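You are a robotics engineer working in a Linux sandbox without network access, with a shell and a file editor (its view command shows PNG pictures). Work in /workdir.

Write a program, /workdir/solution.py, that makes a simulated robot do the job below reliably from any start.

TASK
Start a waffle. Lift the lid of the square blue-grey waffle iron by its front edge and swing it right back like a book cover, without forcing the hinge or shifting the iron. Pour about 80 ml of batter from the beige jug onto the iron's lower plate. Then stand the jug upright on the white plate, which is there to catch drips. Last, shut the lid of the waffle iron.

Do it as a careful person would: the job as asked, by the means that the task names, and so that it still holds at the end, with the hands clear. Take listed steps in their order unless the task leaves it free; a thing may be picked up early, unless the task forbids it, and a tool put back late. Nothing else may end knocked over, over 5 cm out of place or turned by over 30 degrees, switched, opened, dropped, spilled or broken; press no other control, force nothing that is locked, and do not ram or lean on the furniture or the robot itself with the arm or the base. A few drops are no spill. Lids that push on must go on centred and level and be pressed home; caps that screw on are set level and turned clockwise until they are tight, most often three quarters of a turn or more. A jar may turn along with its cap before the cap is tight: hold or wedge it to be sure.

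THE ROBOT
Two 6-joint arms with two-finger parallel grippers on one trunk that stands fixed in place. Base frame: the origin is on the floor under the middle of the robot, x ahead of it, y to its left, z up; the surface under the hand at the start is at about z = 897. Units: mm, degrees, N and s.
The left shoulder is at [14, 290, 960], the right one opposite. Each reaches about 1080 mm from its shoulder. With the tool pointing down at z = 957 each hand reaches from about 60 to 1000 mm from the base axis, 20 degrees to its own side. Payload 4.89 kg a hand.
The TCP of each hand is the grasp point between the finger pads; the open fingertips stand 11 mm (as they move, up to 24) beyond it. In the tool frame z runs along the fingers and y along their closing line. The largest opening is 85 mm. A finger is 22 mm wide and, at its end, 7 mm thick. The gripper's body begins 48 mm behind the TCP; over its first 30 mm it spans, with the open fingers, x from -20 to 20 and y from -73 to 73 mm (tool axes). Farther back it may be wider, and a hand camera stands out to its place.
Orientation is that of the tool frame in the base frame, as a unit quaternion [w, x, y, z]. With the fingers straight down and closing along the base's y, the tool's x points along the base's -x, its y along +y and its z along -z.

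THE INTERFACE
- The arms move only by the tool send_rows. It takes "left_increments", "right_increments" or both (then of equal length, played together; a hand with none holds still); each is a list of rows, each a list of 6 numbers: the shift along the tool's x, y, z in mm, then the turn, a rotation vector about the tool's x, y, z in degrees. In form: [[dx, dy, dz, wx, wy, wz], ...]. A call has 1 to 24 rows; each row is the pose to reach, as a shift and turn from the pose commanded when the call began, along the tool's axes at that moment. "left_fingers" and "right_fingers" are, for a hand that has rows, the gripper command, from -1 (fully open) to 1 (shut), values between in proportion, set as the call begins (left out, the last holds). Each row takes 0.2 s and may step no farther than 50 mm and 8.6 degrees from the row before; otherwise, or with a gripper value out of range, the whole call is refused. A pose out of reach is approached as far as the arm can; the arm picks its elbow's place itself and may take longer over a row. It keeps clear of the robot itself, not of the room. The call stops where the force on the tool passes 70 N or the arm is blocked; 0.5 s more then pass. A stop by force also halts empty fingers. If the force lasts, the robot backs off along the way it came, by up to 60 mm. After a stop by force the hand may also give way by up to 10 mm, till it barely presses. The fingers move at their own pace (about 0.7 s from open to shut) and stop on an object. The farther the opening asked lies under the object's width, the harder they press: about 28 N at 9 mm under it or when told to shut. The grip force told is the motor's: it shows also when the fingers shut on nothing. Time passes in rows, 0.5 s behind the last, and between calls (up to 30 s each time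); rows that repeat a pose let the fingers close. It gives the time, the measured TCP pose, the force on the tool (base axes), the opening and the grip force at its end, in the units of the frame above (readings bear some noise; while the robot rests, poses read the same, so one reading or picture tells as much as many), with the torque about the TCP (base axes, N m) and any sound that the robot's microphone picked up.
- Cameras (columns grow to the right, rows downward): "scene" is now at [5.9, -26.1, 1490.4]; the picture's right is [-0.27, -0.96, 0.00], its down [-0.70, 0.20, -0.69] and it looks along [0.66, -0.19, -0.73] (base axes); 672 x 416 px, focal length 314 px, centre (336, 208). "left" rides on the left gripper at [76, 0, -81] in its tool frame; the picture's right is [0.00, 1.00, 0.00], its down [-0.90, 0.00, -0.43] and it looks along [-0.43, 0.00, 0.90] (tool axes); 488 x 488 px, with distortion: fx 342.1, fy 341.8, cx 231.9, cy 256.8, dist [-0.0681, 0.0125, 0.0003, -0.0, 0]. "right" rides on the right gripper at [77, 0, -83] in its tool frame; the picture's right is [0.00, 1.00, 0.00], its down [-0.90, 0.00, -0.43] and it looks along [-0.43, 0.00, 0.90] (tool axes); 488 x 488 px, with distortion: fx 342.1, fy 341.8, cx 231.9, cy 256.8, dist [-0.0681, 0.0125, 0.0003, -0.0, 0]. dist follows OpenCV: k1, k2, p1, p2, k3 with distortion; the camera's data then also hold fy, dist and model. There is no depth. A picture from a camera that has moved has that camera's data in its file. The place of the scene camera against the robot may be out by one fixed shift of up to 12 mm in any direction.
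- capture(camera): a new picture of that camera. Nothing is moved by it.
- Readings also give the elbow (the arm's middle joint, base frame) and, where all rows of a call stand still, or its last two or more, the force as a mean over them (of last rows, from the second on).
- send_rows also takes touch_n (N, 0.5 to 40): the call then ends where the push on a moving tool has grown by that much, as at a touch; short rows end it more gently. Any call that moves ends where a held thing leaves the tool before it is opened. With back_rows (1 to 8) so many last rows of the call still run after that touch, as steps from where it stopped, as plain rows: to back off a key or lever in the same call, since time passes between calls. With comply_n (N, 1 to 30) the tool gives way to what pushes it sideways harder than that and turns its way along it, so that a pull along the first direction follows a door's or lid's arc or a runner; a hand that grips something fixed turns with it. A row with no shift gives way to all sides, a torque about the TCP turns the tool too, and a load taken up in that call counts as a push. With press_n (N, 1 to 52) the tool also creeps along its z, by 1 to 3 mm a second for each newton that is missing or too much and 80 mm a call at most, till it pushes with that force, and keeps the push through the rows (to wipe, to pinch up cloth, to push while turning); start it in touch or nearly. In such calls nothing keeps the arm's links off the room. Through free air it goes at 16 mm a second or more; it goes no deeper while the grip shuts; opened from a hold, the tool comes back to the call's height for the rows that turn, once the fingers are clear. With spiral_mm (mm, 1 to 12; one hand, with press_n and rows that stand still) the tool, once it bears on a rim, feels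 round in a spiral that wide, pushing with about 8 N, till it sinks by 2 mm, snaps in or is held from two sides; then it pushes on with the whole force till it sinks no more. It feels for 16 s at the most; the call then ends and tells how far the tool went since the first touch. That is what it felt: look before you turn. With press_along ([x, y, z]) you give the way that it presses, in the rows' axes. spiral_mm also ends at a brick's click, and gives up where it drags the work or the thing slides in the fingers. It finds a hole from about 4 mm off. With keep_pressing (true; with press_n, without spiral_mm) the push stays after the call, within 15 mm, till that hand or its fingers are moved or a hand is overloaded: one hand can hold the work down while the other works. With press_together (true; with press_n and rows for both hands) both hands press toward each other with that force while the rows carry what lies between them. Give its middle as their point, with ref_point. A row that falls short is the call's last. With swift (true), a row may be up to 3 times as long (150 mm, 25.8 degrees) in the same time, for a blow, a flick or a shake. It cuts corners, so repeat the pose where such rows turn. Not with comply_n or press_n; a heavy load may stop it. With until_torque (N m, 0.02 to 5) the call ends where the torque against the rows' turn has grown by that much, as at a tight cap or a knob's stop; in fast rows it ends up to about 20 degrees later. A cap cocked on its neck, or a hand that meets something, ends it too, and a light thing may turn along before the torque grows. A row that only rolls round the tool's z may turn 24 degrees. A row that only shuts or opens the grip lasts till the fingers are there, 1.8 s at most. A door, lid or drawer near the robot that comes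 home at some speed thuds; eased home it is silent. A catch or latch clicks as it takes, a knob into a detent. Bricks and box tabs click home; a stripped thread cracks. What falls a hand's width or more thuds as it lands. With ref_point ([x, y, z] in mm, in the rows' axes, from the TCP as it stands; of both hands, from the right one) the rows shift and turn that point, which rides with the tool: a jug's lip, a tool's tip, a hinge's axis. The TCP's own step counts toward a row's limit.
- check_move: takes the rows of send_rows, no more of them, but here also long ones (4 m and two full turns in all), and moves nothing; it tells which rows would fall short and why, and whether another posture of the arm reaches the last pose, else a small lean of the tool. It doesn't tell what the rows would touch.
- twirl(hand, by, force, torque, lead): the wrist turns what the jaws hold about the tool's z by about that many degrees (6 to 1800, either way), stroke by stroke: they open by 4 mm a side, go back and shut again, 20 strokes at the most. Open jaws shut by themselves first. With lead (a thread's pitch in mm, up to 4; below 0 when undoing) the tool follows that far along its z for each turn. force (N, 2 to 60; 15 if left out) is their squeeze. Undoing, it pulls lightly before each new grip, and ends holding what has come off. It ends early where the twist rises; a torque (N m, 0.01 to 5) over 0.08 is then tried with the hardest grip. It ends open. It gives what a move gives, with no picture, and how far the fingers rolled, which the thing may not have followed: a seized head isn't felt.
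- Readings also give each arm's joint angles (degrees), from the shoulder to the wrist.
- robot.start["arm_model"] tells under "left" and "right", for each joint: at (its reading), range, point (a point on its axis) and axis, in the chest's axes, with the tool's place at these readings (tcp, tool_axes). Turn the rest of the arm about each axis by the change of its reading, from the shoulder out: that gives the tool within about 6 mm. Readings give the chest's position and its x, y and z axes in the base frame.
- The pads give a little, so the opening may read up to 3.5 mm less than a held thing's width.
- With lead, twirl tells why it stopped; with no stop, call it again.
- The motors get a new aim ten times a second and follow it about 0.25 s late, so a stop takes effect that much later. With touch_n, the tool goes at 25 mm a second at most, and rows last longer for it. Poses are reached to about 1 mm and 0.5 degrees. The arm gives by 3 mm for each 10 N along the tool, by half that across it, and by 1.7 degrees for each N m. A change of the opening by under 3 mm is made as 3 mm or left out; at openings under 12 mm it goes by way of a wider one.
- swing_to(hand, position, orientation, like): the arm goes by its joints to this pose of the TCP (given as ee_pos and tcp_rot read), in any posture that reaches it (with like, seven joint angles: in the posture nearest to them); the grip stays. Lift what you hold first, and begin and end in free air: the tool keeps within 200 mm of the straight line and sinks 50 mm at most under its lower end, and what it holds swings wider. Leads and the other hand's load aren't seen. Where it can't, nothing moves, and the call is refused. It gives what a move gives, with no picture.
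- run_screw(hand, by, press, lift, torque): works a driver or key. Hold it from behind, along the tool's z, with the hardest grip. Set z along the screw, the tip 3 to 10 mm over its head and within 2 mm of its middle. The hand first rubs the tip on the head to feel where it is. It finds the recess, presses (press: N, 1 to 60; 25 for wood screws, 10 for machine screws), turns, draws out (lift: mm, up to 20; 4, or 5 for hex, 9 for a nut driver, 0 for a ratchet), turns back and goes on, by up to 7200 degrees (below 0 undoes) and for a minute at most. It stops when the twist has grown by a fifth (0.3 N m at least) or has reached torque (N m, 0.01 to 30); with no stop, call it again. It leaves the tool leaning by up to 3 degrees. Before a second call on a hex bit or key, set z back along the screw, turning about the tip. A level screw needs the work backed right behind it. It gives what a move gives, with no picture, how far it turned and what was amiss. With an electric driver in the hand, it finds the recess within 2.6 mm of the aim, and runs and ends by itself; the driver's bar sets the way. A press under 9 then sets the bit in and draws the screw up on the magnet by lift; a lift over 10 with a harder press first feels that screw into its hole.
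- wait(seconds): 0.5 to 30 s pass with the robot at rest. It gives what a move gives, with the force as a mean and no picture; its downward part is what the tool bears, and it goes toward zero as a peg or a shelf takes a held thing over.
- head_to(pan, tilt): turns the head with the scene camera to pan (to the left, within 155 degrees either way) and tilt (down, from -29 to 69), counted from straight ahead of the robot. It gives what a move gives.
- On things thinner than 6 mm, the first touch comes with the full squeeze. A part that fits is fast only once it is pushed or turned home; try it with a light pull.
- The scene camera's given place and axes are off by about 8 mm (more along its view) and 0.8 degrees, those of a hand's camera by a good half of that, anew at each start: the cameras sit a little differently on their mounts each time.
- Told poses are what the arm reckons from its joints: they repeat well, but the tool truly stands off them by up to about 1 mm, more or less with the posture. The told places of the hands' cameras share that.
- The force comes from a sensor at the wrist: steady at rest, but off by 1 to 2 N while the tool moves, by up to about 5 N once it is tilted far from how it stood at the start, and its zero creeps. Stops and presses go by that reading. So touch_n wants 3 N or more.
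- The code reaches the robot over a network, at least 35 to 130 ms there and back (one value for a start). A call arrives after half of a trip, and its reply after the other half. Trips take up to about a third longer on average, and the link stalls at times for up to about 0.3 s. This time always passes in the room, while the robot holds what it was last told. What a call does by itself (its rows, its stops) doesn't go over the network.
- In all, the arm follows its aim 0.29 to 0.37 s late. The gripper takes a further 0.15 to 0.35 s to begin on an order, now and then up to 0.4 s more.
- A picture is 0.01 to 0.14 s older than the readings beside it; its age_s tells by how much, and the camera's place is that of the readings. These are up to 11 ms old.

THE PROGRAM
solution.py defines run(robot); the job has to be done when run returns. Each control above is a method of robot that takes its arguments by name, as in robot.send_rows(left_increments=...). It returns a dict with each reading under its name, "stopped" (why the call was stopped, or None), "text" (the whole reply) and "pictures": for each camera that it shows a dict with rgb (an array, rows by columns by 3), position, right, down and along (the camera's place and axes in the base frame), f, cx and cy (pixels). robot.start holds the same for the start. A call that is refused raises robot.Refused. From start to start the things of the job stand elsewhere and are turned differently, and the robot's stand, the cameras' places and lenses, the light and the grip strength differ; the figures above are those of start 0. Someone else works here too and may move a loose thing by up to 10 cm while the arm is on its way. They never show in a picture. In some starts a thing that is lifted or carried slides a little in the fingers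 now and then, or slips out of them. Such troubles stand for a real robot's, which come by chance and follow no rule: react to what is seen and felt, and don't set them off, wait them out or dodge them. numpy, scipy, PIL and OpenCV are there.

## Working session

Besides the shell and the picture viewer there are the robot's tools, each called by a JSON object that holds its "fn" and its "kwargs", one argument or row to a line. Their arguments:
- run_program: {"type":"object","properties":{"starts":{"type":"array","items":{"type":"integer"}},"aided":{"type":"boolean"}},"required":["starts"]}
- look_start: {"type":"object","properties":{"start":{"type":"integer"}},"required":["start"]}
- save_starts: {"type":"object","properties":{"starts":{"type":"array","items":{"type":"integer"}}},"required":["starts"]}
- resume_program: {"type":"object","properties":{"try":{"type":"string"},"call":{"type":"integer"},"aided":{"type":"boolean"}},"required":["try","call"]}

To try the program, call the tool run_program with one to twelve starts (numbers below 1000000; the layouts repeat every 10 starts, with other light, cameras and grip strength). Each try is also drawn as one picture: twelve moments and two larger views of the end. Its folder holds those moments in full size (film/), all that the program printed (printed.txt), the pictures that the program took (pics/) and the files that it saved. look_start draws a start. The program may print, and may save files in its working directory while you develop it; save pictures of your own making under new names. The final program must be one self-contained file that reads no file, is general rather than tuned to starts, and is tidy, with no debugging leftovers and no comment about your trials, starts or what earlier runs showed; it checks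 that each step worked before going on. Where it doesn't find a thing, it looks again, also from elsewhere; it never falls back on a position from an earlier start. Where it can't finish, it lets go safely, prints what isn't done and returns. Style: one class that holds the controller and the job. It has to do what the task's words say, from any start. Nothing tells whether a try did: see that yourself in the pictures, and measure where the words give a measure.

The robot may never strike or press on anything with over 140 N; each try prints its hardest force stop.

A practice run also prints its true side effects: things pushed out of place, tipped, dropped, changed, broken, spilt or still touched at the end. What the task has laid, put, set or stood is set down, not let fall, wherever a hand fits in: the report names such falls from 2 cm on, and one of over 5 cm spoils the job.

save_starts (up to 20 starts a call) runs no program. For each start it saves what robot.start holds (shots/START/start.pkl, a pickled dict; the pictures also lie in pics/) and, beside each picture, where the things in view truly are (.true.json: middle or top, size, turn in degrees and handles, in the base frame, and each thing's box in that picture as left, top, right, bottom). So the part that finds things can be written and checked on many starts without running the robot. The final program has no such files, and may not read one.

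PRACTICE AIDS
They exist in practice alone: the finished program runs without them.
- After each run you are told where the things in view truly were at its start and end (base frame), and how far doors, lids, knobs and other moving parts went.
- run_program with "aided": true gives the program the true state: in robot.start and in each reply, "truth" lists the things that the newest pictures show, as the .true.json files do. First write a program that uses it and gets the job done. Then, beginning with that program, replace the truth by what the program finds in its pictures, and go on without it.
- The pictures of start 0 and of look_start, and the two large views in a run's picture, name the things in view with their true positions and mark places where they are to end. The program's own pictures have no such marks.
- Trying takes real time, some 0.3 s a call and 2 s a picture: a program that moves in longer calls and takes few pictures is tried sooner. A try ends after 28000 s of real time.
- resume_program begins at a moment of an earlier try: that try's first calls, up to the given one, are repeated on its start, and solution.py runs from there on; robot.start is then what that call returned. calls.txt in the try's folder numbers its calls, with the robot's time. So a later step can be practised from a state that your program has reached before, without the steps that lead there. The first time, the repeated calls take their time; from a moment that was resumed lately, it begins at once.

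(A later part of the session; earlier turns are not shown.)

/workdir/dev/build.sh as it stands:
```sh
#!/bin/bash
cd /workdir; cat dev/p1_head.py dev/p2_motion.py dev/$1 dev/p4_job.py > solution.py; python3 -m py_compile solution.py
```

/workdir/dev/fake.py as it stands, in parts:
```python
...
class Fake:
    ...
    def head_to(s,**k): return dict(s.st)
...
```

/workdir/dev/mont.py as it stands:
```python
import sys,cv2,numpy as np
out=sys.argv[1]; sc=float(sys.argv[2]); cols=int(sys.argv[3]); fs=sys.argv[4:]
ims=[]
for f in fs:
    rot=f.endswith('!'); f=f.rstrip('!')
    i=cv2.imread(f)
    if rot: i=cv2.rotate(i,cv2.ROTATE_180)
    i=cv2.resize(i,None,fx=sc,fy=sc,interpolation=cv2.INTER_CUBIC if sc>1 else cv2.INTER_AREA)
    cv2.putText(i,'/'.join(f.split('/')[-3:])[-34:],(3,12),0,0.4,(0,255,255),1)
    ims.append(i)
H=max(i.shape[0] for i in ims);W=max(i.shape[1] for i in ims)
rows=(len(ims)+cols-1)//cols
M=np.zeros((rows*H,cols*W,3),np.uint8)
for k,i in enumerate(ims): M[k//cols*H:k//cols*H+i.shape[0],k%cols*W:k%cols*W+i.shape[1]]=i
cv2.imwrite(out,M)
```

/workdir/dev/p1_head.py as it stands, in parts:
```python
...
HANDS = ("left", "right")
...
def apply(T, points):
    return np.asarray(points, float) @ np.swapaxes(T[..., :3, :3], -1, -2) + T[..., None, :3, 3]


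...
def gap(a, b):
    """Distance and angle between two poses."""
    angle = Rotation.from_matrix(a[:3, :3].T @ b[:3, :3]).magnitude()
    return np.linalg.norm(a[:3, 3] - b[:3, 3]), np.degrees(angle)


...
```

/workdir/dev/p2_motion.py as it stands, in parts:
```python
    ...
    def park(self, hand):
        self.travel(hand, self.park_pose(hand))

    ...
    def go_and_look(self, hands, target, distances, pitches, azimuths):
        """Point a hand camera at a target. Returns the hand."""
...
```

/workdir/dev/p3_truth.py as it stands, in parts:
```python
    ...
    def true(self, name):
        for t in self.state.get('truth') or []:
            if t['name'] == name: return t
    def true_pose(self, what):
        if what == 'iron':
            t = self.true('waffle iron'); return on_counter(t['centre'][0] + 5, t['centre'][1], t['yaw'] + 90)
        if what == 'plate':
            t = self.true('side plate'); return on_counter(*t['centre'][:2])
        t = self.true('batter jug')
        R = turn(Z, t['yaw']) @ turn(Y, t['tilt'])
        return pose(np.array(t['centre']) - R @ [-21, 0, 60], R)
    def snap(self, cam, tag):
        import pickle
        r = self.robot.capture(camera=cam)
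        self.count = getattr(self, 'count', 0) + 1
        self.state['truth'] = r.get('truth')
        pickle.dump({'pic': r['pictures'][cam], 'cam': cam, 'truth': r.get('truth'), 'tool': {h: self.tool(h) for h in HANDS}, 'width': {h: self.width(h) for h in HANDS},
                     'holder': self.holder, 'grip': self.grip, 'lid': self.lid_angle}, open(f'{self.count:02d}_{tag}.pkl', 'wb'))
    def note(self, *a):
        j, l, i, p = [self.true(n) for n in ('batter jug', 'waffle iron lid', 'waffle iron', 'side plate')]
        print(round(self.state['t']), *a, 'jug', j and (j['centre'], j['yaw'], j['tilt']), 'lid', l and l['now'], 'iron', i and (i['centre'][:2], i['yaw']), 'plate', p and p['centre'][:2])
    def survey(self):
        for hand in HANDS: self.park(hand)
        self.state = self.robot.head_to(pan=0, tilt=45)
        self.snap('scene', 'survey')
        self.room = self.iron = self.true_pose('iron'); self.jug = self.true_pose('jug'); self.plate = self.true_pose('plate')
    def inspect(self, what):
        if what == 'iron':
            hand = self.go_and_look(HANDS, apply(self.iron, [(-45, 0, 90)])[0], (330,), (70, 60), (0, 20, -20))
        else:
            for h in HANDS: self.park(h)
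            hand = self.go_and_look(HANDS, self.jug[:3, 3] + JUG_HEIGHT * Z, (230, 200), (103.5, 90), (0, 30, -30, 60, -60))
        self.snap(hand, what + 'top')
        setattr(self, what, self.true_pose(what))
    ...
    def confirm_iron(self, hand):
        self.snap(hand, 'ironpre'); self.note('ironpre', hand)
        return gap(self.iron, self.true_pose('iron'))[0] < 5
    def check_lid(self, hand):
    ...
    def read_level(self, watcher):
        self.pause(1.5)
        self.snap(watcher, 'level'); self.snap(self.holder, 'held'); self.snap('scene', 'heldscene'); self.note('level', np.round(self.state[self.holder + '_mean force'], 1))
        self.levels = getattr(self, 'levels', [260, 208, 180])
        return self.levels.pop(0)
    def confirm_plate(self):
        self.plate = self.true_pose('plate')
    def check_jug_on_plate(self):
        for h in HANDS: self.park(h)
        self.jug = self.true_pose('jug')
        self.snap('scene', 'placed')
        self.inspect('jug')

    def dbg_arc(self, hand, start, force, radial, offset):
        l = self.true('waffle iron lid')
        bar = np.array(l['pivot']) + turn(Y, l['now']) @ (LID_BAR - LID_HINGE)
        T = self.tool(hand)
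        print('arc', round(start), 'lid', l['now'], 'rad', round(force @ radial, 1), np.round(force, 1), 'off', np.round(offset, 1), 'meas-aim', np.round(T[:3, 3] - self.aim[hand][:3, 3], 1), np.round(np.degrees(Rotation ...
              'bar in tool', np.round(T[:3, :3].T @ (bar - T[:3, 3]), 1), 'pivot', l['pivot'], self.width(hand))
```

{"fn": "resume_program", "kwargs": {
  "try": "008_start4",
  "call": 73,
  "aided": true
}}

```text
start 4: the program ran to its end; ended at 265 s after 27 calls; force stops 0; side effects: none; picture: runs/010_start4/film.png
truly, at the start (base frame, mm): waffle iron lid middle [716.0, 100.0, 979.0], turned to -0.0 degrees (shut 0.0, open 100.0); batter jug middle [503.0, -185.0, 957.0], turned 122.0 degrees; waffle iron middle [711.0, 100.0, 929.0], turned -90.0 degrees; side plate middle [455.0, 222.0, 908.0], turned 87.0 degrees; citrus press ram middle [720.0, -230.0, 1161.0], slid to -0.0 (shut 0.0, open 70.0)
truly, at the end (base frame, mm): waffle iron lid middle [716.0, 100.0, 979.0], turned to -0.0 degrees (shut 0.0, open 100.0); batter jug middle [475.0, 215.0, 965.0], turned 161.0 degrees; waffle iron middle [711.0, 100.0, 929.0], turned -90.0 degrees; side plate middle [455.0, 222.0, 908.0], turned 87.0 degrees; waffle iron switch middle [590.0, 32.0, 915.0], turned to -25.0 degrees (shut -25.0, open 25.0); sandwich press switch middle [609.0, 360.0, 925.0], turned to -7.0 degrees (shut -7.0, open 7.0); tableware top drawer middle [621.0, 125.0, 737.0], slid to 0.0 (shut 0.0, open 440.0); citrus press ram middle [720.0, -230.0, 1161.0], slid to -0.0 (shut 0.0, open 70.0); citrus press middle [740.0, -230.0, 1069.0], turned -90.0 degrees; sandwich middle [477.0, 469.0, 931.0], turned -90.0 degrees; sandwich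 board middle [480.0, 469.0, 903.0], turned -90.0 degrees; sandwich press lid middle [723.0, 470.0, 990.0], turned to -0.0 degrees (shut 0.0, open 100.0); waffle iron cord middle [931.0, -38.0, 939.0]; sandwich press middle [746.0, 470.0, 931.0], turned -90.0 degrees; gas button middle [710.0, -510.0, 1289.0], slid to -0.0 (shut 0.0, open 5.0); soda maker head middle [716.0, -510.0, 1262.0], slid to 0.5 (shut 0.0, open 110.0)
truly, parts that move: waffle iron lid turns from 0 (shut) to 100 (open) degrees: -0 at the start, -0 to 97.9 on the way, -0 at the end; citrus press ram slides from 0 (shut) to 70 (open) mm: -0 at the start, -0 to -0 on the way, -0 at the end; sandwich press switch turns from -7 (shut) to 7 (open) degrees: -7 at the start, -7 to -7 on the way, -7 at the end; waffle iron switch turns from -25 (shut) to 25 (open) degrees: -25 at the start, -25 to -25 on the way, -25 at the end; sandwich press lid turns from 0 (shut) to 100 (open) degrees: -0 at the start, -0 to -0 on the way, -0 at the end; gas button slides from 0 (shut) to 5 (open) mm: -0 at the start, -0 to -0 on the way, -0 at the end; tableware top drawer slides from 0 (shut) to 440 (open) mm: 0 at the start, 0 to 0 on the way, 0 at the end; soda maker head slides from 0 (shut) to 110 (open) mm: 0.5 at the start, 0.5 to 0.5 on the way, 0.5 at the end
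4.5] pivot [820.0, 100.0, 967.0] 15.6
arc 80 lid 80.8 rad 3.9 [ 2.1 -0.1  4.1] off [-0.1 -0.1 -1.5] meas-aim [-0.2 -0.2  2.2] [ 0.3 -0.5 -0. ] bar in tool [-0.3 -0.8  5.2] pivot [820.0, 100.0, 967.0] 15.6
arc 75 lid 75.1 rad 2.2 [ 1.7 -0.8  2.6] off [-0.2 -0.1 -0.8] meas-aim [-0.3 -0.2  2. ] [ 0.3 -0.6 -0.1] bar in tool [-0.3 -0.8  5.8] pivot [820.0, 100.0, 967.0] 15.6
arc 69 lid 69.1 rad 2.2 [1.3 0.4 2.7] off [-0.3 -0.2 -0.4] meas-aim [-0.  -0.3  1.3] [ 0.1 -0.5 -0. ] bar in tool [-0.5 -0.6  4.7] pivot [820.0, 100.0, 967.0] 15.6
arc 63 lid 63.1 rad -0.9 [ 0.7 -0.4 -0.7] off [-0.4 -0.1 -0. ] meas-aim [-0.2 -0.5  0.2] [-0.  -0.5 -0.2] bar in tool [-0.6 -0.8  3.9] pivot [820.0, 100.0, 967.0] 15.6
arc 57 lid 57.3 rad 0.1 [ 1.5 -0.3  1. ] off [-0.3 -0.2 -0.2] meas-aim [ 0.1 -0.4  0.8] [ 0.1 -0.8  0. ] bar in tool [-0.6 -0.2  3.8] pivot [820.0, 100.0, 967.0] 15.6
arc 51 lid 51.3 rad 0.1 [ 0.6 -0.4  0.5] off [-0.3 -0.2 -0.2] meas-aim [ 0.4 -0.2 -0.1] [ 0.  -0.4 -0.1] bar in tool [-0.4  0.1  2.7] pivot [820.0, 100.0, 967.0] 15.6
arc 46 lid 45.5 rad -1.3 [ 1.4 -0.8 -0.5] off [-0.3 -0.2 -0.2] meas-aim [ 0.8 -0.5 -0.5] [-0.1 -0.6  0. ] bar in tool [-0.7  0.1  2.2] pivot [820.0, 100.0, 967.0] 15.6
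arc 40 lid 39.6 rad 0.1 [ 0.3 -0.5  0.5] off [-0.2 -0.3 -0.3] meas-aim [ 0.6 -0.1 -0.9] [-0.2 -0.4  0. ] bar in tool [-0.4  0.2  1.9] pivot [820.0, 100.0, 967.0] 15.6
arc 34 lid 33.8 rad -0.8 [ 0.9 -0.8 -0.2] off [-0.2 -0.4 -0.3] meas-aim [ 0.6 -0.1 -0.8] [-0.3 -0.6  0.1] bar in tool [-0.5  0.3  2. ] pivot [820.0, 100.0, 967.0] 15.6
arc 28 lid 28.0 rad -0.6 [ 0.7  2.1 -0. ] off [-0.1 -0.4 -0.4] meas-aim [ 0.9  0.  -1.1] [-0.3 -0.5  0.2] bar in tool [-0.4  0.4  1.6] pivot [820.0, 100.0, 967.0] 15.6
arc 22 lid 22.1 rad -0.9 [ 0.9 -0.7 -0.1] off [ 0.  -0.2 -0.5] meas-aim [ 0.7 -0.2 -1.1] [-0.3 -0.9  0.3] bar in tool [-0.4  0.7  1.9] pivot [820.0, 100.0, 967.0] 15.6
arc 17 lid 16.4 rad -1.0 [ 1.   1.5 -0.2] off [ 0.2 -0.3 -0.5] meas-aim [ 0.8 -0.3 -1.5] [-0.2 -0.7  0.4] bar in tool [-0.6  0.4  1.3] pivot [820.0, 100.0, 967.0] 15.6
arc 11 lid 10.5 rad -1.9 [ 1.8 -0.8 -0.5] off [ 0.3 -0.1 -0.6] meas-aim [ 0.6 -0.7 -1.4] [-0.6 -0.8  0.1] bar in tool [-0.8  0.7  1.7] pivot [820.0, 100.0, 967.0] 15.6
261 end stopped in row 16 (left hand): the force on the tool changed by as much as was asked; the commanded pose now lies on the row's line, as far along as the tool got [ 1.  -1.2  0.8] [] jug ([475.0, 215.0, 965.0], 161.0, 0) lid -0.0 iron ([711.0, 100.0], -90.0) plate [455.0, 222.0]
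```

```bash
cd /workdir; head -6 runs/010_start4/printed.txt
```

```text
('left', (60, 0, -1, 0))
213 ironpre left jug ([475.0, 215.0, 965.0], 161.0, 0) lid 97.7 iron ([711.0, 100.0], -90.0) plate [455.0, 222.0]
arc 98 lid 97.9 rad -0.2 [-0.4 -0.2 -0.1] off [0. 0. 0.] meas-aim [ 0.2 -0.2 -0.9] [ 0.3  0.2 -0.2] bar in tool [-0.2 -1.   3.1] pivot [820.0, 100.0, 967.0] 15.6
arc 92 lid 92.5 rad -6.4 [ 2.4 -0.7 -6.6] off [-0. -0. -0.] meas-aim [ 1.1 -0.6 -0.5] [ 0.3 -0.3 -0.1] bar in tool [-0.6 -0.9  3.9] pivot [820.0, 100.0, 967.0] 15.6
arc 86 lid 86.7 rad -1.7 [ 2.9  0.2 -1.7] off [-0.1 -0.1 -1.2] meas-aim [ 0.8 -0.4  1.2] [ 0.4 -0.4 -0.1] bar in tool [-0.5 -0.8  4.5] pivot [820.0, 100.0, 967.0] 15.6
arc 80 lid 80.8 rad 3.9 [ 2.1 -0.1  4.1] off [-0.1 -0.1 -1.5] meas-aim [-0.2 -0.2  2.2] [ 0.3 -0.5 -0. ] bar in tool [-0.3 -0.8  5.2] pivot [820.0, 100.0, 967.0] 15.6
```

```bash
cd /workdir; python3 - <<'E'
s=open('dev/p3_truth.py').read()
s=s.replace("""        for hand in HANDS: self.park(hand)
        self.state = self.robot.head_to(pan=0, tilt=45)
""","""        for hand in HANDS: self.park(hand); self.snap(hand, 'park')
        self.state = self.robot.head_to(pan=0, tilt=45)
""")
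s=s.replace("""        self.snap(hand, 'ironpre'); self.note('ironpre', hand)
        return gap(self.iron, self.true_pose('iron'))[0] < 5""","""        self.snap(hand, 'ironpre'); self.note('ironpre', hand); self.lid_angle = self.true('waffle iron lid')['now']
        return gap(self.iron, self.true_pose('iron'))[0] < 5""")
s=s.replace("""        self.snap(watcher, 'level'); self.snap(self.holder, 'held'); self.snap('scene', 'heldscene');""","""        self.snap(watcher, 'level'); self.snap(self.holder, 'held');""")
s=s.replace("""    def confirm_plate(self):
""","""    def confirm_plate(self):
        self.snap('scene', 'platescene')
""")
s=s.replace("""        self.snap('scene', 'placed')
        self.inspect('jug')
""","""        self.snap('scene', 'placed')
        self.inspect('jug')
        for h in HANDS: self.park(h)
        hand = self.go_and_look(HANDS, apply(self.iron, [(0, 0, 60)])[0], (260, 300), (70, 60), (0, 20, -20))
        self.snap(hand, 'pan')
""")
s=s.replace("""        print('arc', round(start)""","""        if start > 80 or start < 20: print('arc', round(start)""")
open('dev/p3_truth.py','w').write(s)
E
dev/build.sh p3_truth.py; python3 dev/mont.py dev/v.png 0.7 4 shots/{0,1,2,3}/pics/000_left.png shots/{4,5,6,7}/pics/000_right.png
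```

```text
(no output)
```

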